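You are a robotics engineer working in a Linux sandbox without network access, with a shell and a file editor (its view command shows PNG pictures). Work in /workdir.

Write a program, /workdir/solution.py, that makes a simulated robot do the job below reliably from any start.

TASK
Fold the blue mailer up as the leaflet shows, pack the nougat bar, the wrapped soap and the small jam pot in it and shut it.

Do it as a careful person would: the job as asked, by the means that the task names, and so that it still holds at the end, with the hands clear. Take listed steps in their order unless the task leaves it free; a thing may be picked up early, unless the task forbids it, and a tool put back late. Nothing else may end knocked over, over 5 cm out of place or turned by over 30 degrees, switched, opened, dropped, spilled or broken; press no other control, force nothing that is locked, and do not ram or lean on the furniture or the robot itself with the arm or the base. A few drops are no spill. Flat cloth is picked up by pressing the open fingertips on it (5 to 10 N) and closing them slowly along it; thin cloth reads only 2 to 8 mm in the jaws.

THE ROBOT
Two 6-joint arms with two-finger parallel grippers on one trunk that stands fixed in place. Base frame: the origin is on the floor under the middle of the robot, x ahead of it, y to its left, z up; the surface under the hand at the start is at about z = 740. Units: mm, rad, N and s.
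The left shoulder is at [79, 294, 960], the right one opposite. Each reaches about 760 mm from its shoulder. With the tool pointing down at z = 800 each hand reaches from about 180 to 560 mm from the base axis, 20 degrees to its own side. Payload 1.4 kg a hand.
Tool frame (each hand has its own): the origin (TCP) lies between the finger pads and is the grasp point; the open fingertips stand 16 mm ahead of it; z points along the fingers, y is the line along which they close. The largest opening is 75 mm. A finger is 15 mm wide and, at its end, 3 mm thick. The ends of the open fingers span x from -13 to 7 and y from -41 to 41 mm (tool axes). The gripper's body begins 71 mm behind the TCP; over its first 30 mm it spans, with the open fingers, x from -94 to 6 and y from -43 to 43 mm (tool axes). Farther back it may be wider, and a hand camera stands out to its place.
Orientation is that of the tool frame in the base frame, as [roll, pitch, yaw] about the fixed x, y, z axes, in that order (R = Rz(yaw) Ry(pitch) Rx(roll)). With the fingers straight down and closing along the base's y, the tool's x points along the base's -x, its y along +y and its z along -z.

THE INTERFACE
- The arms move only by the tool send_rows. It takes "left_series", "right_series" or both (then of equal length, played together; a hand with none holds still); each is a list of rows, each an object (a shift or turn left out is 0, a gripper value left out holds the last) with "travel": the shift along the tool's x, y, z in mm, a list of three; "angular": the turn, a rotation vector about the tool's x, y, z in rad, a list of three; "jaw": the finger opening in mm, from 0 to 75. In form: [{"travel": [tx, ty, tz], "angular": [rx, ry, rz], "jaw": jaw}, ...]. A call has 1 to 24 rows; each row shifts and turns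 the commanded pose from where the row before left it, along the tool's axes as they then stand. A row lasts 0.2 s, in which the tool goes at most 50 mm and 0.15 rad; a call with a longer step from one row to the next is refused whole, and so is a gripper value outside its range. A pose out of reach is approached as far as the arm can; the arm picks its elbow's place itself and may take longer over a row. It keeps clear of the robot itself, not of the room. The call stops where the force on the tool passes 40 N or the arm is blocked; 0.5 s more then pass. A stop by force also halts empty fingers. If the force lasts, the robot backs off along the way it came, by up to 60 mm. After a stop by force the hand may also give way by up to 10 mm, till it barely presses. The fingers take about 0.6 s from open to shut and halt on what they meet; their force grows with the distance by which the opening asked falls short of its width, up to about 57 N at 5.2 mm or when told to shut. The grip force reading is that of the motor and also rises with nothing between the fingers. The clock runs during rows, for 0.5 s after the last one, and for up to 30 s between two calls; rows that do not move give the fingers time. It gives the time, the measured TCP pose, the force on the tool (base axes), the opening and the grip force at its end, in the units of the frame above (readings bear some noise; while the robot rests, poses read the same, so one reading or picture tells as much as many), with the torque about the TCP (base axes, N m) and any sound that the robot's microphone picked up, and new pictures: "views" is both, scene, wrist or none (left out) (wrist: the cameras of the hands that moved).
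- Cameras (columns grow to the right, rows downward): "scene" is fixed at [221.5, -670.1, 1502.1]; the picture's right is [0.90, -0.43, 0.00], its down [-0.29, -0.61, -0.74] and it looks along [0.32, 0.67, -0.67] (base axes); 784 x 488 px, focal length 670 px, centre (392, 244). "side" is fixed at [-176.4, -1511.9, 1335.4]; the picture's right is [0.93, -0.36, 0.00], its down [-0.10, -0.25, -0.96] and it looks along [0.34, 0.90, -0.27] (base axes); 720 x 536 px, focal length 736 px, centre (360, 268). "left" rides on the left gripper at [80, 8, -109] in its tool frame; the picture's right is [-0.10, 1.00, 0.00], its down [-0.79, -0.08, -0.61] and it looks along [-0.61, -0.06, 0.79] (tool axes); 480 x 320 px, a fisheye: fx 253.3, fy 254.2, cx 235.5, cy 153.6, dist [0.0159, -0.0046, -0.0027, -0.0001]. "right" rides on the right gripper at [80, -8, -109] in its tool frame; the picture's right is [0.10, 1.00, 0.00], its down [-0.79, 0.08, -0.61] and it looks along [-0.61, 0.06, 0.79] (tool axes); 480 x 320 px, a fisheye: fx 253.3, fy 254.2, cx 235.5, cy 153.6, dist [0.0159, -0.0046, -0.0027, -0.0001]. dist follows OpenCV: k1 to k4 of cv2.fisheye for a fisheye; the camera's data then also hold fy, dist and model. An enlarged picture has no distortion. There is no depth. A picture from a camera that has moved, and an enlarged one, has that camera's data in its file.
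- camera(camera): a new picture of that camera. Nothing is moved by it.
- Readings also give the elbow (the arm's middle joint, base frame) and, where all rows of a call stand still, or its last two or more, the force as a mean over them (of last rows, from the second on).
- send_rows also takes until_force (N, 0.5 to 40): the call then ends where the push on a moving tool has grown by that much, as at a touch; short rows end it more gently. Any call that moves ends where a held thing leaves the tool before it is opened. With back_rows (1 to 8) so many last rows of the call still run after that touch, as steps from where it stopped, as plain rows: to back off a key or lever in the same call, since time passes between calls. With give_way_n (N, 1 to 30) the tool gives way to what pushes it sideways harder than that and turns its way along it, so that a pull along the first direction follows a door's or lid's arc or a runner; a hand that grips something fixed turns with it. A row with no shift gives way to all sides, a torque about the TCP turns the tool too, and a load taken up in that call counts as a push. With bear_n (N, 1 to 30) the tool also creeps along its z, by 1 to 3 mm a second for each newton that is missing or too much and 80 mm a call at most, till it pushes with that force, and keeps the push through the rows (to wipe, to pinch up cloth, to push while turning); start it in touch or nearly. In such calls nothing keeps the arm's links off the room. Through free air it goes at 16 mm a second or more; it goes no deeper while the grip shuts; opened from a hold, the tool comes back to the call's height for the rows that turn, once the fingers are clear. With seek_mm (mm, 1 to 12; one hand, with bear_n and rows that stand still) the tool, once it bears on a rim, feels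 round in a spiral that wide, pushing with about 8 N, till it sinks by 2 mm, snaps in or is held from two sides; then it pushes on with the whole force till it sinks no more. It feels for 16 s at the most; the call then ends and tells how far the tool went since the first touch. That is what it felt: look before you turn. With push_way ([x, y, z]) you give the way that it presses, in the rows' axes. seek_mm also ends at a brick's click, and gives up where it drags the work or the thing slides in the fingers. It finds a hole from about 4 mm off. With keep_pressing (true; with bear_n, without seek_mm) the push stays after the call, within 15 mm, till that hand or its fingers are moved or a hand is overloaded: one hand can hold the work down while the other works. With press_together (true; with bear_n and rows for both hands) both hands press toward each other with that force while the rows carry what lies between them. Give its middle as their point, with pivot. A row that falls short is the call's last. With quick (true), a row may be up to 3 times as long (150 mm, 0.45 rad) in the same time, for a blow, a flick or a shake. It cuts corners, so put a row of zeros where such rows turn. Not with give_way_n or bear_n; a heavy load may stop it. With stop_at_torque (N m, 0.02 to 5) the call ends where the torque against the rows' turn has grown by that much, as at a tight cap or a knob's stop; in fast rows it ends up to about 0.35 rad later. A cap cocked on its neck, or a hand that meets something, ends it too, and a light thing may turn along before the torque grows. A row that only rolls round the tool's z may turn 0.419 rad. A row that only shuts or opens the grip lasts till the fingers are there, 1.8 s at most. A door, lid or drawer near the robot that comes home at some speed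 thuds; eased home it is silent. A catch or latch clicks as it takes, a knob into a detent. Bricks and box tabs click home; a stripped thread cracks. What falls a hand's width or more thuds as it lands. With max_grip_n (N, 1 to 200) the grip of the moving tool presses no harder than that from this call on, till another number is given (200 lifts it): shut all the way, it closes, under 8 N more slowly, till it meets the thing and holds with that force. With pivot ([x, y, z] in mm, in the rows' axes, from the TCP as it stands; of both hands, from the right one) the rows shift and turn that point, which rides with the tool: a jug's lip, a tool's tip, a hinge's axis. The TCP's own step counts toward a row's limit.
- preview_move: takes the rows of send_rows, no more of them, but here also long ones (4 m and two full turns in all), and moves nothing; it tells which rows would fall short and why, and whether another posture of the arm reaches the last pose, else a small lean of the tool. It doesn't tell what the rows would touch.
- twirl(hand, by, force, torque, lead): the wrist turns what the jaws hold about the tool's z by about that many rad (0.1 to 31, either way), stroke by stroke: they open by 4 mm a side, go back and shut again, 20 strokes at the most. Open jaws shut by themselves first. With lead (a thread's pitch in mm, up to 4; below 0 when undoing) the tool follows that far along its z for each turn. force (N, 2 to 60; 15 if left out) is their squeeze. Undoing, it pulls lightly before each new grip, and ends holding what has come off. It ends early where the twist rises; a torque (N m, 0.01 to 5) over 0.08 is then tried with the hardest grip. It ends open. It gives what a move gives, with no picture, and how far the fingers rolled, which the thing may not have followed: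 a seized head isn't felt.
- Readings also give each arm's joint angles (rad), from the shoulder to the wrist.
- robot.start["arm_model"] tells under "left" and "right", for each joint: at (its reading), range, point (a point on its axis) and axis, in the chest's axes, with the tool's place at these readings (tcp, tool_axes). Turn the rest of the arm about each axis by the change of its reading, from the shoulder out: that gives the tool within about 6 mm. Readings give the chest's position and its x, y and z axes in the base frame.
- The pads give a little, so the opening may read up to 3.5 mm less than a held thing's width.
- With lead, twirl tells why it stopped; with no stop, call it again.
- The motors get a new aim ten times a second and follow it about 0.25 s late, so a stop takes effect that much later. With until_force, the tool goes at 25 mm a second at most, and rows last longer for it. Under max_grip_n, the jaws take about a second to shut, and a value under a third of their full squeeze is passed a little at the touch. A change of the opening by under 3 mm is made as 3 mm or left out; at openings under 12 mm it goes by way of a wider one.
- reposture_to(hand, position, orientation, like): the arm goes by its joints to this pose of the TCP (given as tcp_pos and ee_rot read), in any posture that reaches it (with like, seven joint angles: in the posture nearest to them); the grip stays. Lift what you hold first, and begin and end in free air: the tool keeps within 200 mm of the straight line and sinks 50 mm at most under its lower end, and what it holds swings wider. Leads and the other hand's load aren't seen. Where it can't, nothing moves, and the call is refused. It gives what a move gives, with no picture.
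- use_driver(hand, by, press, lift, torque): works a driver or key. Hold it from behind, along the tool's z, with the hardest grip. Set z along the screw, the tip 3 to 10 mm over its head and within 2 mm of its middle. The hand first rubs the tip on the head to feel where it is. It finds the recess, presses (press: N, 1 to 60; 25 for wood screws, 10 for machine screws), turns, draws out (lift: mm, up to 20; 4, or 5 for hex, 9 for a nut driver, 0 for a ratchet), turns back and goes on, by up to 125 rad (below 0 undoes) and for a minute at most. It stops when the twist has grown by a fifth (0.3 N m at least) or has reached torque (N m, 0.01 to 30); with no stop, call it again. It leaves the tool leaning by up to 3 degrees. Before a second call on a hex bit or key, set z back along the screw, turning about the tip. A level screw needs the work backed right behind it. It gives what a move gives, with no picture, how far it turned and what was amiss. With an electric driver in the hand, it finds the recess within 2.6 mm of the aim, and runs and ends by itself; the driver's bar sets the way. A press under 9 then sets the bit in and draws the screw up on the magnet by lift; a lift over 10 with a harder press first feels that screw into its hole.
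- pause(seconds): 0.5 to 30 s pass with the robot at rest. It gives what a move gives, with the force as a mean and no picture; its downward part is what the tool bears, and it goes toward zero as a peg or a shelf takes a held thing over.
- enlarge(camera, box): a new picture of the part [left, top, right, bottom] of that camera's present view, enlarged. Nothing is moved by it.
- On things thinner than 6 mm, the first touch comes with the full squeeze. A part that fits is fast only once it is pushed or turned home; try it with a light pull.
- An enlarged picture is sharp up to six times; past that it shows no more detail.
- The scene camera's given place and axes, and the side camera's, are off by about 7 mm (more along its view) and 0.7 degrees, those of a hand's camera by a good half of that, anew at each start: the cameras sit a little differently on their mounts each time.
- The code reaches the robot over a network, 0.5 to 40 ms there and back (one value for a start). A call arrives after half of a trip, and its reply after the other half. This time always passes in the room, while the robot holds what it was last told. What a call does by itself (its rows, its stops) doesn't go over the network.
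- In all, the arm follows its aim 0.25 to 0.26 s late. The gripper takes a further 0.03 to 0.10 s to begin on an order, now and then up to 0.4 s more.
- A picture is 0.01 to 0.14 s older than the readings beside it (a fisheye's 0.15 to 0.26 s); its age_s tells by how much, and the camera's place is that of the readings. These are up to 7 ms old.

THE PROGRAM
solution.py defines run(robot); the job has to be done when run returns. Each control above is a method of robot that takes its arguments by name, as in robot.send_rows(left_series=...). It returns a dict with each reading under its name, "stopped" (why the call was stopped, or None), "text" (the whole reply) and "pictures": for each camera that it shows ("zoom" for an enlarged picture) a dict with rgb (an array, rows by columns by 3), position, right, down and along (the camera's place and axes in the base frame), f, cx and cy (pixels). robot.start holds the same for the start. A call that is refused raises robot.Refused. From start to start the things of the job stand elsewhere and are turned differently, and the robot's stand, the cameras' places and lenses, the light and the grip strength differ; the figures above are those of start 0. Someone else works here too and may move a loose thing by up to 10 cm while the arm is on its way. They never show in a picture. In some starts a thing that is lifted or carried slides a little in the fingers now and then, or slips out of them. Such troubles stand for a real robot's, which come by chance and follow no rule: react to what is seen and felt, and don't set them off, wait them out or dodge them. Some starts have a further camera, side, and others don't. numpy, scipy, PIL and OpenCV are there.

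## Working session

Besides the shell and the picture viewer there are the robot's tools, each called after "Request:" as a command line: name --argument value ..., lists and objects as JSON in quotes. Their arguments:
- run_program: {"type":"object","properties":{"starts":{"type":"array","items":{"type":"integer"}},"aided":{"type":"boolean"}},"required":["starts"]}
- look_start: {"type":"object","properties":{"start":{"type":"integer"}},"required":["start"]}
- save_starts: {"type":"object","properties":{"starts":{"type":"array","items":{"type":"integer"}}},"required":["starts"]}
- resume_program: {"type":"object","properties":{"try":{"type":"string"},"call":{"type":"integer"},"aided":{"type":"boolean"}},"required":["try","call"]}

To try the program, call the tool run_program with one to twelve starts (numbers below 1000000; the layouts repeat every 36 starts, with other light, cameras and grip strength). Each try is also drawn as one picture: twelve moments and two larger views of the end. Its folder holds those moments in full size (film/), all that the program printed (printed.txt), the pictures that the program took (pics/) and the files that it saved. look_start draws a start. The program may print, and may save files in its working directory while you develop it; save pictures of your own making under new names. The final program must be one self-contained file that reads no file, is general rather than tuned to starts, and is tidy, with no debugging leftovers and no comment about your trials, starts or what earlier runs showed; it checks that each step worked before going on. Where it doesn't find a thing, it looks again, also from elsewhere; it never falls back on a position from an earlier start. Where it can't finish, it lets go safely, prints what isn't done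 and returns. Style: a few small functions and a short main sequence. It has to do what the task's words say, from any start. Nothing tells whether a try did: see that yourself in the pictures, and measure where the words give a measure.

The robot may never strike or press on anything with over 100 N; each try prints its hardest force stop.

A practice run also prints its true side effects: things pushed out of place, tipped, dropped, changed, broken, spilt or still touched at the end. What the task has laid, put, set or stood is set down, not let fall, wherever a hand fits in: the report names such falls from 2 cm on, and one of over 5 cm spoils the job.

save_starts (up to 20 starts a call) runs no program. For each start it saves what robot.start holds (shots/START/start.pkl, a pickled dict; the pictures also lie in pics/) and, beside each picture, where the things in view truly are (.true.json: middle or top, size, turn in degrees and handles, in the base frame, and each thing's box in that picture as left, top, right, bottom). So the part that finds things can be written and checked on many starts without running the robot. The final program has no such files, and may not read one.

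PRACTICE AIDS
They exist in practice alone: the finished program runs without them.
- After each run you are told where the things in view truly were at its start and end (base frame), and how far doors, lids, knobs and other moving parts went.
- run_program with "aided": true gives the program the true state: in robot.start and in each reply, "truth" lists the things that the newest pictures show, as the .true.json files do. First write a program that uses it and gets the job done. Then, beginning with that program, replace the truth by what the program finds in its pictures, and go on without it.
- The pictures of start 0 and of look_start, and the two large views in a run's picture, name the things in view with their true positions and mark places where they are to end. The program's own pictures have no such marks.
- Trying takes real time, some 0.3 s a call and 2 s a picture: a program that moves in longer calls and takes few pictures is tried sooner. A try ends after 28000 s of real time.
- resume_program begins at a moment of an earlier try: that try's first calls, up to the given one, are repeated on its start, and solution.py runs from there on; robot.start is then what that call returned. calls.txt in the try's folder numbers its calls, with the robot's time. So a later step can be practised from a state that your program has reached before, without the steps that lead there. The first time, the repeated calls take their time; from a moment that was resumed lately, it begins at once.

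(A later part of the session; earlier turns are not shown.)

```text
truly, parts that move: blue mailer front wall turns from 90 (shut) to 0 (open) degrees: 0 at the start, 0 to 137.5 on the way, 89.1 at the end; blue mailer left front ear turns from 90 (shut) to 0 (open) degrees: -0 at the start, -1.9 to 165.5 on the way, 89.5 at the end; blue mailer left outer wall turns from 90 (shut) to 0 (open) degrees: -0 at the start, -3.9 to 90.5 on the way, 89.6 at the end; blue mailer right front ear turns from 90 (shut) to 0 (open) degrees: -0 at the start, -2 to 172 on the way, 89.5 at the end; blue mailer back wall turns from 90 (shut) to 0 (open) degrees: -0 at the start, -1 to 91.3 on the way, 91.3 at the end; blue mailer right outer wall turns from 90 (shut) to 0 (open) degrees: -0 at the start, -1.4 to 90.4 on the way, 89.6 at the end; blue mailer left wall top turns from 90 (shut) to 0 (open) degrees: 0 at the start, -0.5 to 80.3 on the way, 79.9 at the end; blue mailer left back ear turns from 90 (shut) to 0 (open) degrees: 0 at the start, -1.5 to 171.9 on the way, 89.5 at the end
The mailer is folded, packed and shut.

start 359: the program ran to its end; ended at 548 s after 339 calls; force stops 0; side effects: none; picture: runs/102_start359/film.png
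truly, at the start (base frame, mm): blue mailer middle [425.0, -181.0, 741.0], turned -101.0 degrees; nougat bar middle [761.0, 147.0, 748.0], turned -63.0 degrees; blue mailer inside top [429.0, -182.0, 743.0], turned -101.0 degrees; wrapped soap middle [453.0, 91.0, 750.0], turned -162.0 degrees; small jam pot middle [591.0, 83.0, 755.0], turned -2.0 degrees; blue mailer front wall middle [340.0, -164.0, 741.0], turned to -0.0 degrees (shut 90.0, open 0.0); blue mailer right front ear middle [319.0, -277.0, 741.0], turned to -0.0 degrees (shut 90.0, open 0.0); blue mailer right outer wall middle [401.0, -303.0, 741.0], turned to -0.0 degrees (shut 90.0, open 0.0); blue mailer right wall top middle [394.0, -336.0, 741.0], turned to 0.0 degrees (shut 90.0, open 0.0); blue mailer left front ear middle [364.0, -51.0, 741.0], turned to -0.0 degrees (shut 90.0, open 0.0); blue mailer back wall middle [511.0, -198.0, 741.0], turned to -0.0 degrees (shut 90.0, open 0.0); blue mailer right inner wall middle [388.0, -368.0, 741.0], turned to 0.0 degrees (shut 90.0, open 0.0); blue mailer left outer wall middle [450.0, -59.0, 741.0], turned to -0.0 degrees (shut 90.0, open 0.0); blue mailer right back ear middle [487.0, -310.0, 741.0], turned to 0.0 degrees (shut 90.0, open 0.0); blue mailer left wall top middle [456.0, -26.0, 741.0], turned to 0.0 degrees (shut 90.0, open 0.0); blue mailer left back ear middle [532.0, -85.0, 741.0], turned to 0.0 degrees (shut 90.0, open 0.0)
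truly, at the end (base frame, mm): blue mailer middle [402.0, -88.0, 741.0], turned -89.0 degrees; nougat bar middle [405.0, -88.0, 751.0], turned 0.0 degrees; blue mailer inside top [406.0, -88.0, 743.0], turned -89.0 degrees; wrapped soap middle [406.0, -43.0, 753.0], turned 178.0 degrees; small jam pot middle [396.0, -137.0, 758.0], turned 18.0 degrees; blue mailer right wall top middle [403.0, -178.0, 803.0], turned to 81.3 degrees (shut 90.0, open 0.0); blue mailer right front ear middle [371.0, -178.0, 771.0], turned to 89.5 degrees (shut 90.0, open 0.0); blue mailer right outer wall middle [403.0, -182.0, 772.0], turned to 89.6 degrees (shut 90.0, open 0.0); blue mailer right inner wall middle [403.0, -174.0, 774.0], turned to 98.0 degrees (shut 90.0, open 0.0); blue mailer right lid wing middle [404.0, -169.0, 778.0], turned to 92.3 degrees (shut 90.0, open 0.0); blue mailer right back ear middle [434.0, -178.0, 770.0], turned to 89.5 degrees (shut 90.0, open 0.0); blue mailer lid middle [403.0, -88.0, 800.0], turned to 91.2 degrees (shut 90.0, open 0.0); blue mailer front wall middle [345.0, -89.0, 772.0], turned to 89.1 degrees (shut 90.0, open 0.0); blue mailer tuck flap middle [348.0, -89.0, 771.0], turned to 88.4 degrees (shut 90.0, open 0.0); blue mailer back wall middle [458.0, -87.0, 772.0], turned to 91.2 degrees (shut 90.0, open 0.0); blue mailer left wall top middle [401.0, 2.0, 803.0], turned to 79.7 degrees (shut 90.0, open 0.0)
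truly, parts that move: blue mailer front wall turns from 90 (shut) to 0 (open) degrees: -0 at the start, -0 to 138 on the way, 89.1 at the end; blue mailer right front ear turns from 90 (shut) to 0 (open) degrees: -0 at the start, -2.6 to 172 on the way, 89.5 at the end; blue mailer right outer wall turns from 90 (shut) to 0 (open) degrees: -0 at the start, -1.1 to 90.4 on the way, 89.6 at the end; blue mailer right wall top turns from 90 (shut) to 0 (open) degrees: 0 at the start, 0 to 99.2 on the way, 81.3 at the end; blue mailer left front ear turns from 90 (shut) to 0 (open) degrees: -0 at the start, -2.5 to 165.7 on the way, 89.5 at the end; blue mailer back wall turns from 90 (shut) to 0 (open) degrees: -0 at the start, -3.2 to 92.4 on the way, 91.2 at the end; blue mailer right inner wall turns from 90 (shut) to 0 (open) degrees: 0 at the start, 0 to 109 on the way, 98 at the end; blue mailer left outer wall turns from 90 (shut) to 0 (open) degrees: -0 at the start, -3.4 to 90.5 on the way, 89.6 at the end
The mailer is folded, packed and shut.
```

```bash
cd /workdir; cmp solution.py old/final100.py && echo same; tail -42 runs/102_start351/calls.txt | tr '\n' ';'; ls runs | tail -3
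```

```text
same
136 207.9 s send_rows;137 208.9 s pause;138 208.9 s camera;139 210.4 s send_rows;140 213.5 s send_rows;141 215.1 s send_rows;142 216.7 s send_rows;143 220.7 s send_rows;144 221.7 s pause;145 221.7 s camera;146 223.5 s send_rows;147 226.7 s send_rows;148 227.8 s send_rows;149 229.2 s send_rows;150 231.1 s send_rows;151 232.1 s send_rows;152 234.4 s send_rows;153 235.6 s send_rows;154 237.3 s send_rows;155 239.1 s send_rows;156 244.5 s send_rows;157 246.5 s send_rows;158 247.6 s send_rows;159 249.2 s send_rows;160 250.8 s send_rows;161 252.2 s send_rows;162 253.9 s send_rows;163 255.5 s send_rows;164 257.3 s send_rows;165 259.0 s send_rows;166 260.2 s send_rows;167 261.2 s pause;168 262.2 s pause;169 263.2 s pause;170 264.3 s pause;171 265.3 s pause;172 267.0 s send_rows;173 268.8 s send_rows;174 269.8 s send_rows;175 272.7 s send_rows;176 273.7 s send_rows;177 276.9 s send_rows;102_start357
102_start358
102_start359
```

View /workdir/runs/102_start351/film.png

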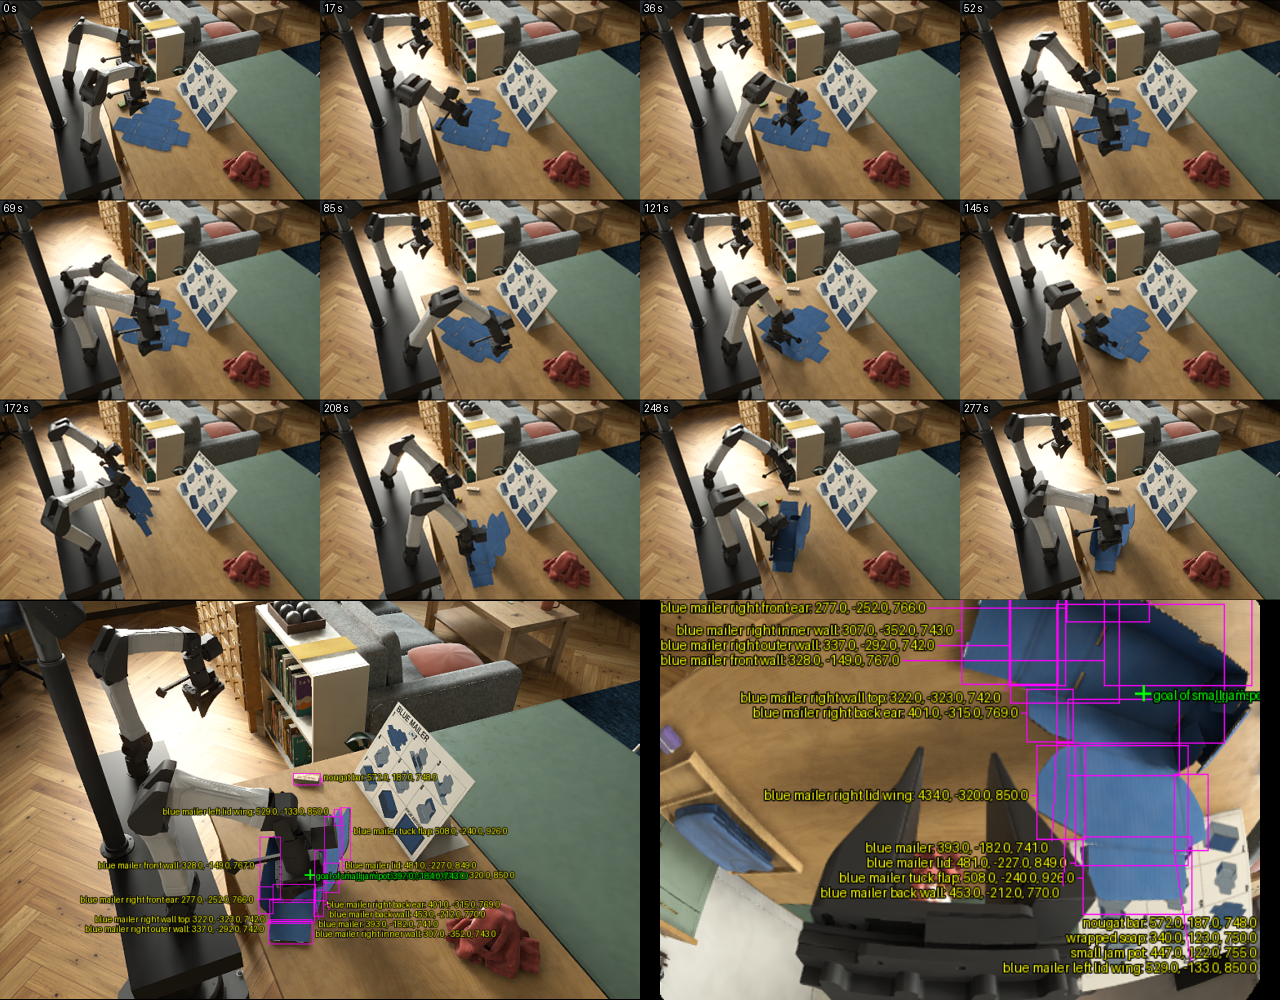

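```bash
cd /workdir && cmp solution.py old/final100.py && echo same && cat src/[a-g]_*.py | cmp - solution.py && wc -l solution.py && cat tmp/probe.py && ls
```

```text
same
1518 solution.py
import cv2
def run(robot):
    s=robot.start
    print(s['text'][:1500])
    r=robot.camera(camera='left')
    cv2.imwrite('l.png',cv2.resize(r['pictures']['left']['rgb'][...,::-1],None,fx=2,fy=2))
    T={t['name']:t for t in r.get('truth',[])}
    r=robot.camera(camera='right')
    cv2.imwrite('r.png',cv2.resize(r['pictures']['right']['rgb'][...,::-1],None,fx=2,fy=2))
    T.update({t['name']:t for t in r.get('truth',[])})
    r=robot.camera(camera='scene')
    cv2.imwrite('sc.png',cv2.resize(r['pictures']['scene']['rgb'][...,::-1],None,fx=2,fy=2))
    T.update({t['name']:t for t in r.get('truth',[])})
    for n,t in T.items(): print(n,t.get('now'),t.get('centre'),t.get('yaw'),t.get('tilt'))
dev
old
pics
runs
shots
solution.py
src
start0
tmp
```

```bash
cd /workdir && cat src/d_fold.py
```

```text
# ---------------------------------------------------------------- front and back walls

PINCH_V = -25
FORK_LEAN = 14
HANGING = 28
ONE_CARD, TWO_CARDS, DOUBLE_WALL = (1.3, 4.5), (4.3, 9), (6.5, 11)
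FINGER = np.array([(x, s * y, z) for z, y, xs in ((16, 3, (5, -8)), (5, 4.5, (6, -17)), (-5, 6, (6.5, -25)),
                                                  (-15, 7.5, (7, -34)), (-25, 9, (8, -45)), (-37, 13, (9, -60)))
                   for x in xs for s in (1, -1)], float)


def up(height):
    return shift(z=height)


def sweep(start, end, step):
    return np.linspace(start, end, int(abs(end - start) / step) + 2)[1:]


def shut(bot, hand, **how):
    """Closes the fingers where they are."""
    grip = bot.aim(hand)
    bot.move(hand, up(1) @ grip, up(.5) @ grip, grip, jaw=0, **how)


def grips(bot, hand, least, most):
    """Whether the shutting fingers end on something that thick; folded card may take some seconds to give way."""
    for _ in range(5):
        if bot.opening(hand) >= most:
            bot.reply = bot.robot.pause(seconds=.5)
    return least < bot.opening(hand) < most


def pry_pose(tilt, opening=72, back=0):
    """One fingertip on the base just inside the front crease, the other beyond the front wall's edge."""
    return tool_at(rot(V, tilt) @ facing(-Z, -V), (-47 - back, PINCH_V, CARD / 2), fingertip(-1, opening))


def fork(rest, angle, extra=0):
    """One finger under the edge of the front wall, which rested at rest and is now at angle; gives the opening too."""
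    def edge(angle):
        return apply(panel('front', front=angle), (-117.7, PINCH_V, -CARD / 2))

    depth = (edge(rest)[2] - .75) / cos(FORK_LEAN)
    width = depth * cos(FORK_LEAN + angle) / sin(FORK_LEAN + angle) + CARD + extra
    return tool_at(rot(V, -FORK_LEAN) @ facing(-Z, -V), edge(angle), fingertip(1, width) - depth * Z), width, depth


def handier_place(bot, least_x):
    """A pose near the blank's own where its front wall is easier to reach, away from the goods and the leaflet."""
    def ease(box):
        return bot.arms[RIGHT].ease([box @ goal for goal in goals], least_elbow=.95)

    goals = pry_pose(-14), pry_pose(34)
    old, best = apply(bot.box, EDGE_PLACE), (ease(bot.box), None)
    changes = [(x, y, turn) for x in range(-60, 41, 20) for y in range(0, -181, -30) for turn in range(0, -41, -10)]
    if best[0] > .03:
        return None
    for x, y, turn in sorted(changes, key=lambda change: norm(vec(*change) * (1, .7, 4))):
        moved = shift(x, y) @ bot.box @ pose(rot(Z, turn))
        new = apply(moved, EDGE_PLACE)
        left_edge = np.where(abs(new[:, :1] - old[:, 0]) < 25, old[:, 1], -70).max(1)
        if (best[0] < .13 and new[:, 0].max() < max(old[:, 0].max() + 21, 600) and moved[0, 3] > least_x
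                and (new[:, 1] < left_edge + 3).all()):
            best = max(best, (ease(moved), moved), key=lambda pair: pair[0])
    return best[1]


def slide_blank(bot, place):
    """Slides the blank there under both fingertips; pressed on a side flap, it turns with them."""
    arm, change = bot.arms[RIGHT], place @ inv(bot.box)
    spots = [apply(bot.box, (0, v, CARD / 2)) for v in (-190, -125, -40, 30)]
    start = max((tool_at(leaning(arm.bearing(spot), lean), spot) for spot in spots for lean in (5, 20)),
                key=lambda start: min(.15, arm.ease([start, change @ start])))
    way = (inv(place) @ (change @ start - start))[:3, 3]
    bot.go(RIGHT, up(60) @ start, up(5) @ start, jaw=56)
    bot.go(RIGHT, start, step=2, push=-9 * Z)
    bot.box = place
    bot.go(RIGHT, change @ start, step=8, turn=3, push=4.5 * way / norm(way) - 9 * Z)
    bot.go(RIGHT, up(50) @ change @ start, step=12)


def refind_blank(bot):
    """Looks for the blank from high above its last known place."""
    arm, above = bot.arms[RIGHT], bot.box[:3, 3] + 160 * Z
    bot.go(RIGHT, max((tool_at(leaning(arm.bearing(above), lean), above) for lean in (10, 25, 40)),
                      key=lambda goal: min(.15, arm.ease([goal]))), jaw=72)
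    found = find_blank([bot.photograph(RIGHT)], heading(bot.box[:, 0]) + np.arange(-48, 49, 3))
    bot.box = bot.box if found is None else found
    bot.look(RIGHT, {'front': 8})


def hover_at_front(bot, least_x):
    """Comes over the front wall and looks until the blank is found right under the hand and in easy reach."""
    for _ in range(6):
        place, before = handier_place(bot, least_x), bot.box
        if place is not None:
            slide_blank(bot, place)
        else:
            bot.move(RIGHT, up(45) @ pry_pose(-2), jaw=72)
            if bot.look(RIGHT, {'front': 8}) and norm(twist(inv(before) @ bot.box)) < 20:
                return
        refind_blank(bot)
    raise Stuck('the front wall could not be reached')


def pry_front(bot, press):
    """Holds the base down with one finger while the other catches the front wall's edge and tips it up."""
    bot.move(RIGHT, up(4) @ pry_pose(-2), jaw=72)
    bot.move(RIGHT, pry_pose(-2), step=2, push=-8 * Z)
    bot.move(RIGHT, *[pry_pose(-2)] * 3, push=-press * Z)
    bot.move(RIGHT, *[pry_pose(-2, back=-k) for k in (.2, .4, .6)], jaw=0, max_grip_n=10, push=-press * Z)
    width = bot.opening(RIGHT)
    bot.move(RIGHT, *[pry_pose(tilt, width, 36 - width / 2) for tilt in sweep(0, 32, 4)], push=(2 - press) * Z)
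    bot.go(RIGHT, jaw=75, push=(2 - press) * Z, max_grip_n=200)
    bot.folds['front'] = bot.folds.get('front', 0) * .6 + 12


def front_grip(angle, height, v=PINCH_V, skew=0):
    """The fingers on both faces of the front wall, with their tips so high above its crease."""
    return panel('front', front=angle) @ tool_at(rot(Z, skew) @ facing(U, -V), (-56.5 - height, v, 0))


def pinch_front(bot):
    """Gets one finger under the half-raised front wall and lifts it upright between both."""
    def lift(angles, **how):
        bot.move(RIGHT, *[fork(rest, angle)[0] for angle in angles], **how)

    rest = bot.folds['front']
    start, width, depth = fork(rest, rest, 8)
    bot.move(RIGHT, shift(-7, 0, 30) @ start, shift(-7, 0, 1) @ start, jaw=min(75, width))
    bot.move(RIGHT, fork(rest, rest, 4)[0], step=4)
    lift(np.linspace(rest, rest + 3, 5), jaw=0, max_grip_n=12, push=-5 * Z)
    lift(sweep(rest + 3, rest + 13, 3), push=-5 * Z)
    lift(sweep(rest + 13, 90 - FORK_LEAN, 6), jaw=0, max_grip_n=200, push=-6 * Z)
    bot.move(RIGHT, front_grip(88, 63 - depth), push=-4 * Z)
    bot.folds['front'] = 87
    if grips(bot, RIGHT, *ONE_CARD) and bot.look(RIGHT, {'front': 2}):
        u, v, _ = apply(inv(bot.box @ panel('front', **bot.folds)) @ bot.measured(RIGHT), TIP)
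        return -56.5 - u, v
    bot.go(RIGHT, jaw=50)
    bot.folds['front'] = rest


def take_front_wall(bot):
    """Ends with the front wall upright in the right hand; gives the grip's height and place along it."""
    press, least_x = 25, bot.box[0, 3] - 75
    for _ in range(12):
        try:
            hover_at_front(bot, least_x)
            if bot.folds['front'] < 17:
                pry_front(bot, press)
            elif grip := pinch_front(bot):
                return grip
        except Blocked:
            press = max(19, press - 2)
            bot.go(RIGHT, jaw=75, max_grip_n=200)
            bot.go(RIGHT, up(25) @ bot.arms[RIGHT].goal)
    raise Stuck('the front wall could not be raised')


def overbend_walls(bot):
    """The left hand takes a back ear of the hanging blank and bends the front and back creases far over."""
    def ear_grip(v=100):
        return tool_at(facing(-V, -U), (88, v, 0))

    def bent(front, back=0):
        return about(-56.5 * U, V, HANGING - front) @ panel('back', back=back) @ ear_grip()

    bot.move(LEFT, ear_grip(200), jaw=70)
    bot.move(LEFT, ear_grip(), step=25)
    shut(bot, LEFT)
    if not grips(bot, LEFT, *ONE_CARD):
        raise Stuck('the back ear was not caught')
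    bot.move(LEFT, *map(bent, sweep(HANGING, 148, 7)))
    bot.move(LEFT, *map(bent, sweep(148, 15, 7)))
    bot.move(LEFT, *[bent(15, angle) for angle in sweep(0, 160, 7)])
    bot.robot.pause(seconds=4)
    bot.move(LEFT, *[bent(15, angle) for angle in sweep(160, 80, 7)], bent(HANGING, 70))


def crease_walls(bot, grip, place):
    """Hangs the blank from its front wall to have the walls creased, and then sets it down at the place."""
    hinge = pose(rot(Z, 20) @ rot(U, 35), (300, -80, 980)) @ shift(56.5)
    bot.move(RIGHT, up(60) @ front_grip(85, *grip), up(220) @ front_grip(62, *grip),
             inv(bot.box) @ hinge @ front_grip(62, *grip), step=25, turn=6)
    bot.box = hinge @ about(-56.5 * U, V, 62 - HANGING)
    try:
        overbend_walls(bot)
    finally:
        bot.go(LEFT, jaw=60)
        bot.go(LEFT, bot.arms[LEFT].goal @ up(-90))
        bot.park(LEFT)
        bot.box = place
        bot.move(RIGHT, up(150) @ front_grip(62, *grip), up(40) @ front_grip(70, *grip),
                 up(2) @ front_grip(88, *grip), step=20)
    bot.move(RIGHT, front_grip(75, *grip), front_grip(62, *grip), jaw=36)
    bot.folds = {'front': 58, 'back': 66}


def regrasp_front(bot, angle):
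    """Takes the leaning front wall near its right end; tells whether it is in the fingers."""
    bot.move(RIGHT, front_grip(angle, 100, -55, 25))
    if not bot.look(RIGHT, {'front': 5, 'back': 8, 'lid': 4}, slack=10):
        return False
    bot.move(RIGHT, *[front_grip(angle, height, -55, 25) for height in (80, 50, 33)], jaw=44, step=20)
    bot.move(RIGHT, *[front_grip(angle + more, 33, -55, 25) for more in (1, 3, 5, 7)], jaw=0)
    if grips(bot, RIGHT, *ONE_CARD):
        return True
    bot.go(RIGHT, jaw=44)
    return False


def hold_front(bot):
    """Holds the blank down by its upright front wall, clear of the left ears."""
    place = bot.box
    if not any(regrasp_front(bot, angle) for angle in (62, 60, 66)):
        raise Stuck('the front wall was not caught again')
    bot.move(RIGHT, front_grip(90, 33, -55, 25), push=-4 * Z)
    bot.box, bot.folds['front'] = place, 90
    bot.press(RIGHT, front_grip(90, 33, -55, 25), step=15, push=-10 * Z)


# ---------------------------------------------------------------- ears

def rod(side, azimuth, pitch):
    """The tool's axes with the shut fingers reaching in from that side, turned by azimuth toward the lid."""
    return facing(vec(sin(azimuth) * cos(pitch), -side * cos(azimuth) * cos(pitch), -sin(pitch)),
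                  vec(-cos(azimuth), -side * sin(azimuth), 0))


def front_ear_path(side):
    """The shut fingers sweep the front ear round until it nearly lies on the front wall."""
    axes = facing(vec(.18, -.84 if side > 0 else .36, -1), side * V)
    wall, path = panel('front', front=90), []
    finger = (FINGER - TIP) @ axes.T @ wall[:3, :3]
    finger = finger[finger[:, 0] > -22]
    for angle in (-25, 0, 20, 40, 60, 80, 100, 120, 135, 150, 160, 168, 174):
        normal = vec(0, -side * sin(angle), cos(angle))
        touch = vec(-91.5, side * (89.9 + 38 * cos(angle)), 38 * sin(angle)) - normal * CARD / 2
        path.append(tool_at(axes, apply(wall, touch - finger[(finger @ normal).argmax()] * (0, 1, 1))))
    return path


def back_ear_path(side, wall):
    way = ((0, -22, 172), (0, -16, 124), (.05, 2, 127), (.2, 20, 122), (.5, 34, 106), (.75, 37, 86), (.9, 29, 64),
           (1, 18, 55), (1, 10, 52), (1, 5, 52))
    return [tool_at(rod(side, 25 + 21 * part, 32 + 8 * part), apply(panel('back', back=wall), (80.5, side * v, off)))
            for part, off, v in way]


def fold_ears(bot, hand):
    """Overbends both ears of the hand's side so that they stay turned in."""
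    side = SIDE[hand]
    front, back = front_ear_path(side), back_ear_path(side, bot.folds['back'])
    walls = {'back': 4, 'lid': 3}
    bot.move(hand, shift(0, side * 40, 90) @ front[0], jaw=0)
    bot.look(hand, walls)
    bot.move(hand, shift(0, side * 10, 30) @ front[0], front[0])
    bot.move(hand, *front[1:-3], step=15)
    bot.move(hand, *front[-3:], shift(-2) @ front[-1], push=-4.5 * U)
    bot.move(hand, front[-5], front[-7], shift(0, side * 20, 70) @ front[-7])
    bot.folds[hand + ' front ear'] = 87
    bot.move(hand, shift(-30, side * 40, 90) @ back[0])
    bot.look(hand, {**walls, hand + ' front ear': 5})
    back = back_ear_path(side, bot.folds['back'] - 2 * (side > 0))
    bot.move(hand, *back[:2])
    bot.move(hand, *back[2:], step=15)
    bot.move(hand, back[-3], shift(-10, side * 10, 70) @ back[-3])
    bot.folds[hand + ' back ear'] = 87


def stroke_back_wall(bot):
    """A stroke along the top of the left back ear pulls the back wall up; it springs back only a little."""
    start, *stroke = [tool_at(rod(1, 20, 12), (u, 73, z)) for u, z in ((38, 63), (30, 61), (20, 57), (12, 53))]
    bot.move(LEFT, shift(0, 10, 43) @ start, up(33) @ start)
    bot.move(LEFT, start, step=12, push=-6 * Z)
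    bot.move(LEFT, *stroke, step=6, push=-8 * Z)
    bot.move(LEFT, up(15) @ stroke[-1], up(45) @ stroke[-1], shift(-20, 80, 75) @ stroke[-1])
    bot.folds['back'] = 76


def astride_axes(side, tilt, lean):
    return rot(U, -side * tilt) @ rot(V, -lean) @ facing(-Z, -U)


def at_ears(side, u, v, height):
    return tool_at(astride_axes(side, 0, 38), (u, side * v, height))


def right_walls(bot):
    """Takes the right ears and turns the back and front walls upright, against the hold of the left double wall."""
    def grip(wall, angle):
        way, u = (1, 20) if wall == 'back' else (-1, -11)
        return about(way * 56.5 * U, way * V, 90 - angle) @ at_ears(-1, u, 89.9, 26)

    presses = {wall: [12, 15, 19, 19, 22, 22] for wall in ('back', 'front')}
    hover = shift(-45, -15, 60) @ grip('back', 88)
    while all(presses.values()):
        bot.move(RIGHT, hover, jaw=30)
        bot.look(RIGHT, {'front': 8, 'back': 8, 'lid': 3, 'right back ear': 4}, slack=3)
        wall = min(presses, key=bot.folds.get)
        angle = bot.folds[wall]
        if angle > 85:
            bot.move(RIGHT, shift(0, -75, 10) @ hover)
            return
        bot.move(RIGHT, shift(-15, 0, 45) @ grip(wall, angle), grip(wall, angle), step=20)
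        shut(bot, RIGHT)
        bot.go(LEFT, jaw=0, max_grip_n=12)
        bot.press(RIGHT, *[grip(wall, 88)] * 3, turn=2.5, push=-presses[wall].pop(0) * Z)
        bot.go(LEFT, jaw=0, max_grip_n=200)
        bot.folds[wall] = 87
        bot.move(RIGHT, grip(wall, 88), grip(wall, 88), shift(-15, 0, 45) @ grip(wall, 88), jaw=30)
    raise Stuck('the walls would not stay upright')


# ---------------------------------------------------------------- side walls

def astride(side, height, opening=9):
    """One finger on each face of the side wall."""
    return tool_at(astride_axes(side, 0, 30), (-8, side * (94.5 - opening / 2), height))


def caliper(side, fold, low=32):
    """One fingertip backs the upright outer wall, the other holds the inner wall at that fold."""
    along = np.interp(fold, (90, 150), (45, 51))
    inner = (vec(93.3 - 6.8 * sin(fold / 2), 61 + 6.8 * cos(fold / 2)) + along * vec(-sin(fold), cos(fold))
             + CARD / 2 * vec(cos(fold), sin(fold)))
    span = vec(94.6, low) - inner
    v, z = inner + span / 2
    return tool_at(astride_axes(side, -heading(span), 30), (-8, side * v, z)), norm(span)


def raise_side(bot, hand, lift):
    """The other hand lifts this side of the box and lowers its flap onto the fingers, which push it up and over."""
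    side, holder = SIDE[hand], OTHER[hand]
    (over, width), hold = caliper(side, 70), bot.aim(holder)

    def finger(v, z, opening=0):
        return tool_at(over[:3, :3], (-8, side * v, z), fingertip(-side, opening))

    pokes = [(7, 190, 100)] + [(u, v, z) for u, z in ((20, 36), (-8, 24)) for v in (125, 85, 85, 125)]
    bot.move(hand, *[at_ears(side, *poke) for poke in pokes], jaw=0)
    bot.move(hand, finger(255, 135))
    bot.move(holder, lift @ hold, step=15)
    bot.move(hand, finger(260, 55), finger(185, 57))
    bot.move(holder, *[blend(hold, lift @ hold, part) for part in (.7, .45, .25, .12, .05)])
    bot.press(holder, hold, hold, hold, push=-8 * Z)
    bot.folds.update({hand + ' outer': 28, hand + ' top': 5, hand + ' inner': 5})
    bot.move(hand, finger(152, 88), finger(120, 98, width / 2), finger(95, 106, width), jaw=(0, width / 2, width),
             step=20)
    bot.move(hand, finger(72, 105, width), finger(56, 94, width), over, step=15)
    rolls, widths = zip(*[caliper(side, fold, np.interp(fold, (90, 150), (32, 13)))
                          for fold in (90, 105, 120, 135, 148)])
    bot.move(hand, *rolls, jaw=widths)
    bot.folds.update({f'{hand} {name}': 90 for name in ('front ear', 'back ear', 'outer', 'top', 'inner')})


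def squeeze_side(bot, hand):
    """Squeezes the rolled inner wall flat on the ears, which clamps them."""
    side, widths = SIDE[hand], (38, 32, 25, 18, 11)
    bot.move(hand, *[astride(side, 9 + k, width - 2) for k, width in enumerate(widths)], jaw=widths, max_grip_n=200)
    bot.move(hand, *[astride(side, height) for height in (13.5, 14, 14.5)], jaw=0)
    if not grips(bot, hand, *DOUBLE_WALL):
        raise Stuck(f'the {hand} wall did not roll over')


def press_tabs(bot, hand):
    """Leans the hand till its palm lies on the double wall and sinks with a light grip till both tabs have clicked."""
    def palm(height, u=36):
        return tool_at(astride_axes(side, 0, 47), (u, side * 90, height))

    def creep(height, **how):
        if bot.clicks < 2:
            bot.move(hand, *[up(height * k / 4) @ bot.aim(hand) for k in range(1, 5)], **how)

    def sink(step, lowest, most, **how):
        while bot.clicks < 2 and apply(bot.aim(hand), TIP)[2] > lowest and bot.reply[hand + '_contact_force'][2] < most:
            creep(-step, **how)

    side = SIDE[hand]
    if bot.clicks >= 2:
        return
    bot.move(hand, astride(side, 16), astride(side, 20), palm(30, 0), palm(30, 42), palm(26), jaw=13, step=10, turn=4)
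    for grip in 9, 12, 6, 9, 12:
        if bot.clicks < 2:
            with suppress(Blocked):
                bot.move(hand, palm(14), jaw=12, step=4, max_grip_n=200)
                sink(2.5, 3, 14)
                creep(2, jaw=0, max_grip_n=grip)
                sink(1.5, -9, 27, jaw=0, max_grip_n=grip)
            bot.move(hand, palm(14), palm(20), palm(26), jaw=14, max_grip_n=200)
    if not bot.clicks:
        raise Stuck(f'the tabs of the {hand} wall did not click')
    bot.move(hand, astride(side, 26), jaw=18, turn=5)


def hold_side(bot, hand):
    side = SIDE[hand]
    bot.move(hand, *[astride(side, height) for height in (80, 78, 55, 39)], jaw=26)
    bot.move(hand, *[astride(side, height) for height in (38, 37.5, 37)], jaw=0)
    if not grips(bot, hand, *DOUBLE_WALL):
        raise Stuck(f'the {hand} wall was not caught')


def release_side(bot, hand, away):
    grip = bot.aim(hand)
    bot.move(hand, up(1) @ grip, up(2) @ grip, up(3) @ grip, shift(-10, 0, 70) @ grip, shift(*away) @ grip, jaw=28)


def release_front(bot):
    grip = bot.aim(RIGHT)
    bot.go(RIGHT, jaw=40)
    bot.move(RIGHT, grip @ up(-50), shift(0, -60, 40) @ grip @ up(-50))


def carry(bot, hand, place, height=6):
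    """The hand that holds the box takes it there."""
    grip = bot.aim(hand)
    bot.move(hand, up(height) @ grip, inv(bot.box) @ place @ up(height) @ grip, step=25, turn=5)
    bot.box = place
    bot.press(hand, grip, push=-6 * Z)


def fold_tray(bot):
    """Steps 2 to 5 of the leaflet. The left wall clamps the ears until the right one is locked."""
    x = 395 + np.clip(bot.box[0, 3] - 450, 0, 15)
    grip = take_front_wall(bot)
    crease_walls(bot, grip, on_table(x, -280, -12))
    hold_front(bot)
    fold_ears(bot, LEFT)
    bot.move(LEFT, shift(0, 130, 30) @ bot.aim(LEFT))
    carry(bot, RIGHT, on_table(x - 10, -175, -25), 4)
    stroke_back_wall(bot)
    raise_side(bot, LEFT, about(-150 * V, U, 15))
    squeeze_side(bot, LEFT)
    release_front(bot)
    carry(bot, LEFT, on_table(x + 5, -175, -10))
    fold_ears(bot, RIGHT)
    right_walls(bot)
    left_clicks, bot.clicks = bot.clicks, 0
    raise_side(bot, RIGHT, up(25) @ about(93.3 * V, -U, 14))
    squeeze_side(bot, RIGHT)
    press_tabs(bot, RIGHT)
    shut(bot, RIGHT, push=-8 * Z)
    bot.clicks = left_clicks
    press_tabs(bot, LEFT)
    release_side(bot, LEFT, (-20, 120, 130))
    carry(bot, RIGHT, on_table(x, -185, -40))
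    release_side(bot, RIGHT, (10, -40, 150))
    bot.park(RIGHT)
```

```bash
cd /workdir && sed -n 145,180p runs/102_start351/calls.txt | cut -c1-260; cp tmp/probe.py solution.py
```

```text
145 221.7 s camera
146 223.5 s send_rows
147 226.7 s send_rows
148 227.8 s send_rows
149 229.2 s send_rows
150 231.1 s send_rows
151 232.1 s send_rows
152 234.4 s send_rows
153 235.6 s send_rows
154 237.3 s send_rows
155 239.1 s send_rows
156 244.5 s send_rows
157 246.5 s send_rows
158 247.6 s send_rows
159 249.2 s send_rows
160 250.8 s send_rows
161 252.2 s send_rows
162 253.9 s send_rows
163 255.5 s send_rows
164 257.3 s send_rows
165 259.0 s send_rows
166 260.2 s send_rows
167 261.2 s pause
168 262.2 s pause
169 263.2 s pause
170 264.3 s pause
171 265.3 s pause
172 267.0 s send_rows
173 268.8 s send_rows
174 269.8 s send_rows
175 272.7 s send_rows
176 273.7 s send_rows
177 276.9 s send_rows
```

Request:
resume_program --try "102_start351" --call 166 --aided true

```text
start 351: the program ran to its end; ended at 260 s after 3 calls; force stops 0; side effects: gift mailer front is still touched; gift mailer left side is still touched; gift mailer left inner is still touched; picture: runs/103_start351/film.png
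truly, at the start (base frame, mm): blue mailer middle [424.0, -146.0, 741.0], turned -40.0 degrees; nougat bar middle [572.0, 187.0, 748.0], turned 148.0 degrees; blue mailer inside top [426.0, -143.0, 743.0], turned -40.0 degrees; wrapped soap middle [340.0, 123.0, 750.0], turned 9.0 degrees; small jam pot middle [447.0, 122.0, 755.0], turned -174.0 degrees; blue mailer left front ear middle [281.0, -137.0, 741.0], turned to -0.0 degrees (shut 90.0, open 0.0); blue mailer left outer wall middle [329.0, -66.0, 741.0], turned to -0.0 degrees (shut 90.0, open 0.0); blue mailer left wall top middle [303.0, -44.0, 741.0], turned to 0.0 degrees (shut 90.0, open 0.0); blue mailer front wall middle [368.0, -212.0, 741.0], turned to 0.0 degrees (shut 90.0, open 0.0); blue mailer left inner wall middle [278.0, -23.0, 741.0], turned to 0.0 degrees (shut 90.0, open 0.0); blue mailer left lid wing middle [455.0, 54.0, 741.0], turned to 0.0 degrees (shut 90.0, open 0.0); blue mailer left back ear middle [391.0, -6.0, 741.0], turned to 0.0 degrees (shut 90.0, open 0.0); blue mailer back wall middle [480.0, -79.0, 741.0], turned to -0.0 degrees (shut 90.0, open 0.0); blue mailer right front ear middle [456.0, -285.0, 741.0], turned to -0.0 degrees (shut 90.0, open 0.0); blue mailer right outer wall middle [518.0, -226.0, 741.0], turned to -0.0 degrees (shut 90.0, open 0.0); blue mailer lid middle [535.0, -14.0, 741.0], turned to -0.0 degrees (shut 90.0, open 0.0)
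truly, at the end (base frame, mm): blue mailer middle [386.0, -180.0, 741.0], turned -117.0 degrees; nougat bar middle [572.0, 187.0, 748.0], turned 148.0 degrees; blue mailer inside top [390.0, -182.0, 743.0], turned -117.0 degrees; wrapped soap middle [340.0, 123.0, 750.0], turned 9.0 degrees; small jam pot middle [447.0, 122.0, 755.0], turned -174.0 degrees; blue mailer left inner wall middle [421.0, -113.0, 781.0], turned to 115.8 degrees (shut 90.0, open 0.0); blue mailer left front ear middle [399.0, -85.0, 771.0], turned to 89.6 degrees (shut 90.0, open 0.0); blue mailer left outer wall middle [429.0, -97.0, 772.0], turned to 89.9 degrees (shut 90.0, open 0.0); blue mailer left wall top middle [428.0, -99.0, 805.0], turned to 36.1 degrees (shut 90.0, open 0.0); blue mailer right front ear middle [282.0, -255.0, 771.0], turned to -1.2 degrees (shut 90.0, open 0.0); blue mailer left back ear middle [465.0, -119.0, 777.0], turned to 89.5 degrees (shut 90.0, open 0.0); blue mailer front wall middle [336.0, -154.0, 772.0], turned to 88.7 degrees (shut 90.0, open 0.0); blue mailer right outer wall middle [329.0, -290.0, 742.0], turned to 0.9 degrees (shut 90.0, open 0.0); blue mailer back wall middle [445.0, -210.0, 771.0], turned to 71.8 degrees (shut 90.0, open 0.0); blue mailer right wall top middle [314.0, -320.0, 743.0], turned to 1.3 degrees (shut 90.0, open 0.0); blue mailer left lid wing middle [517.0, -130.0, 852.0], turned to 0.0 degrees (shut 90.0, open 0.0)
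truly, parts that move: blue mailer left front ear turns from 90 (shut) to 0 (open) degrees: -0 at the start, -3 to 165.7 on the way, 89.6 at the end; blue mailer left outer wall turns from 90 (shut) to 0 (open) degrees: -0 at the start, -9.1 to 90.5 on the way, 89.9 at the end; blue mailer left wall top turns from 90 (shut) to 0 (open) degrees: 0 at the start, -2.4 to 52.1 on the way, 36.1 at the end; blue mailer front wall turns from 90 (shut) to 0 (open) degrees: 0 at the start, 0 to 138.5 on the way, 88.7 at the end; blue mailer left inner wall turns from 90 (shut) to 0 (open) degrees: 0 at the start, -2.1 to 117.1 on the way, 115.8 at the end; blue mailer left lid wing turns from 90 (shut) to 0 (open) degrees: 0 at the start, 0 to 0 on the way, 0 at the end; blue mailer left back ear turns from 90 (shut) to 0 (open) degrees: 0 at the start, -1.5 to 172 on the way, 89.5 at the end; blue mailer back wall turns from 90 (shut) to 0 (open) degrees: -0 at the start, -4.3 to 87.5 on the way, 71.8 at the end
clock: 260.2
left_tcp_pos: [411.8, -95.7, 784.0]
left_ee_rot: [-3.108, 0.543, 2.712]
left_contact_force: [-4.5, 2.4, 16.1]
left_wrist_torque: [-0.15, 0.03, -0.03]
left_grip_width: 25.8
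left_gripper_force: 49.7
left_joint angles: [0.874, 0.876, 0.0, 1.408, 0.346, 1.765, 0.384]
left_elbow: [203.1, 129.0, 1129.0]
right_tcp_pos: [308.4, -203.9, 789.8]
right_ee_rot: [-3.114, 0.45, -1.976]
right_contact_force: [-1.1, -3.3, 16.3]
right_wrist_torque: [0.07, -0.12, -0.07]
right_grip_width: 2.4
right_gripper_force: 59.0
right_joint angles: [0.286, 0.133, 0.0, 2.55, 0.14, 1.248, -0.82]
right_elbow: [112.9, -285.1, 1222.1]
left joints allow a turn about the tool's z of: [2.443, -1.571]
chest position: [-0.6, 0.3, 960.1]
chest axes: [[1.0, 0.0, 0.0006], [0.0, 1.0, -0.0002], [-0.0006, 0.0002, 1.0]]
blue mailer None [386.0, -180.0, 741.0] -117.0 0
nougat bar None [572.0, 187.0, 748.0] 148.0 0
blue mailer inside None None -117.0 None
wrapped soap None [340.0, 123.0, 750.0] 9.0 0
small jam pot None [447.0, 122.0, 755.0] -174.0 0
blue mailer left inner wall 115.8 [421.0, -113.0, 781.0] None None
blue mailer left front ear 89.6 [399.0, -85.0, 771.0] None None
blue mailer left outer wall 89.9 [429.0, -97.0, 772.0] None None
blue mailer left wall top 36.1 [428.0, -99.0, 805.0] None None
blue mailer right front ear -1.2 [282.0, -255.0, 771.0] None None
blue mailer left back ear 89.5 [465.0, -119.0, 777.0] None None
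blue mailer front wall 88.7 [336.0, -154.0, 772.0] None None
blue mailer right outer wall 0.9 [329.0, -290.0, 742.0] None None
blue mailer back wall 71.8 [445.0, -210.0, 771.0] None None
blue mailer right wall top 1.3 [314.0, -320.0, 743.0] None None
blue mailer left lid wing 0.0 [517.0, -130.0, 852.0] None None
```

```bash
cd /workdir && cp old/final100.py solution.py; ls runs/103_start351 runs/103_start351/*/ | head -40; python3 -c "
import cv2,numpy as np
d='runs/103_start351/'
import glob
f=lambda n:cv2.imread(glob.glob(d+'**/'+n,recursive=True)[0])
l,r,s=f('l.png'),f('r.png'),f('sc.png')
s=s[200:840,300:1260]
cv2.imwrite('tmp/v.png',np.vstack([np.hstack([l,r]),np.hstack([s,s*0])]))
"
```

```text
runs/103_start351:
calls.txt
film
film.png
l.png
pics
printed.txt
r.png
sc.png
solution.py

runs/103_start351/film/:
00_0s.png
01_17s.png
02_36s.png
03_52s.png
04_69s.png
05_85s.png
06_110s.png
07_137s.png
08_162s.png
09_194s.png
10_234s.png
11_260s.png

runs/103_start351/pics/:
199_left.json
199_left.png
200_right.json
200_right.png
201_scene.json
201_scene.png
```

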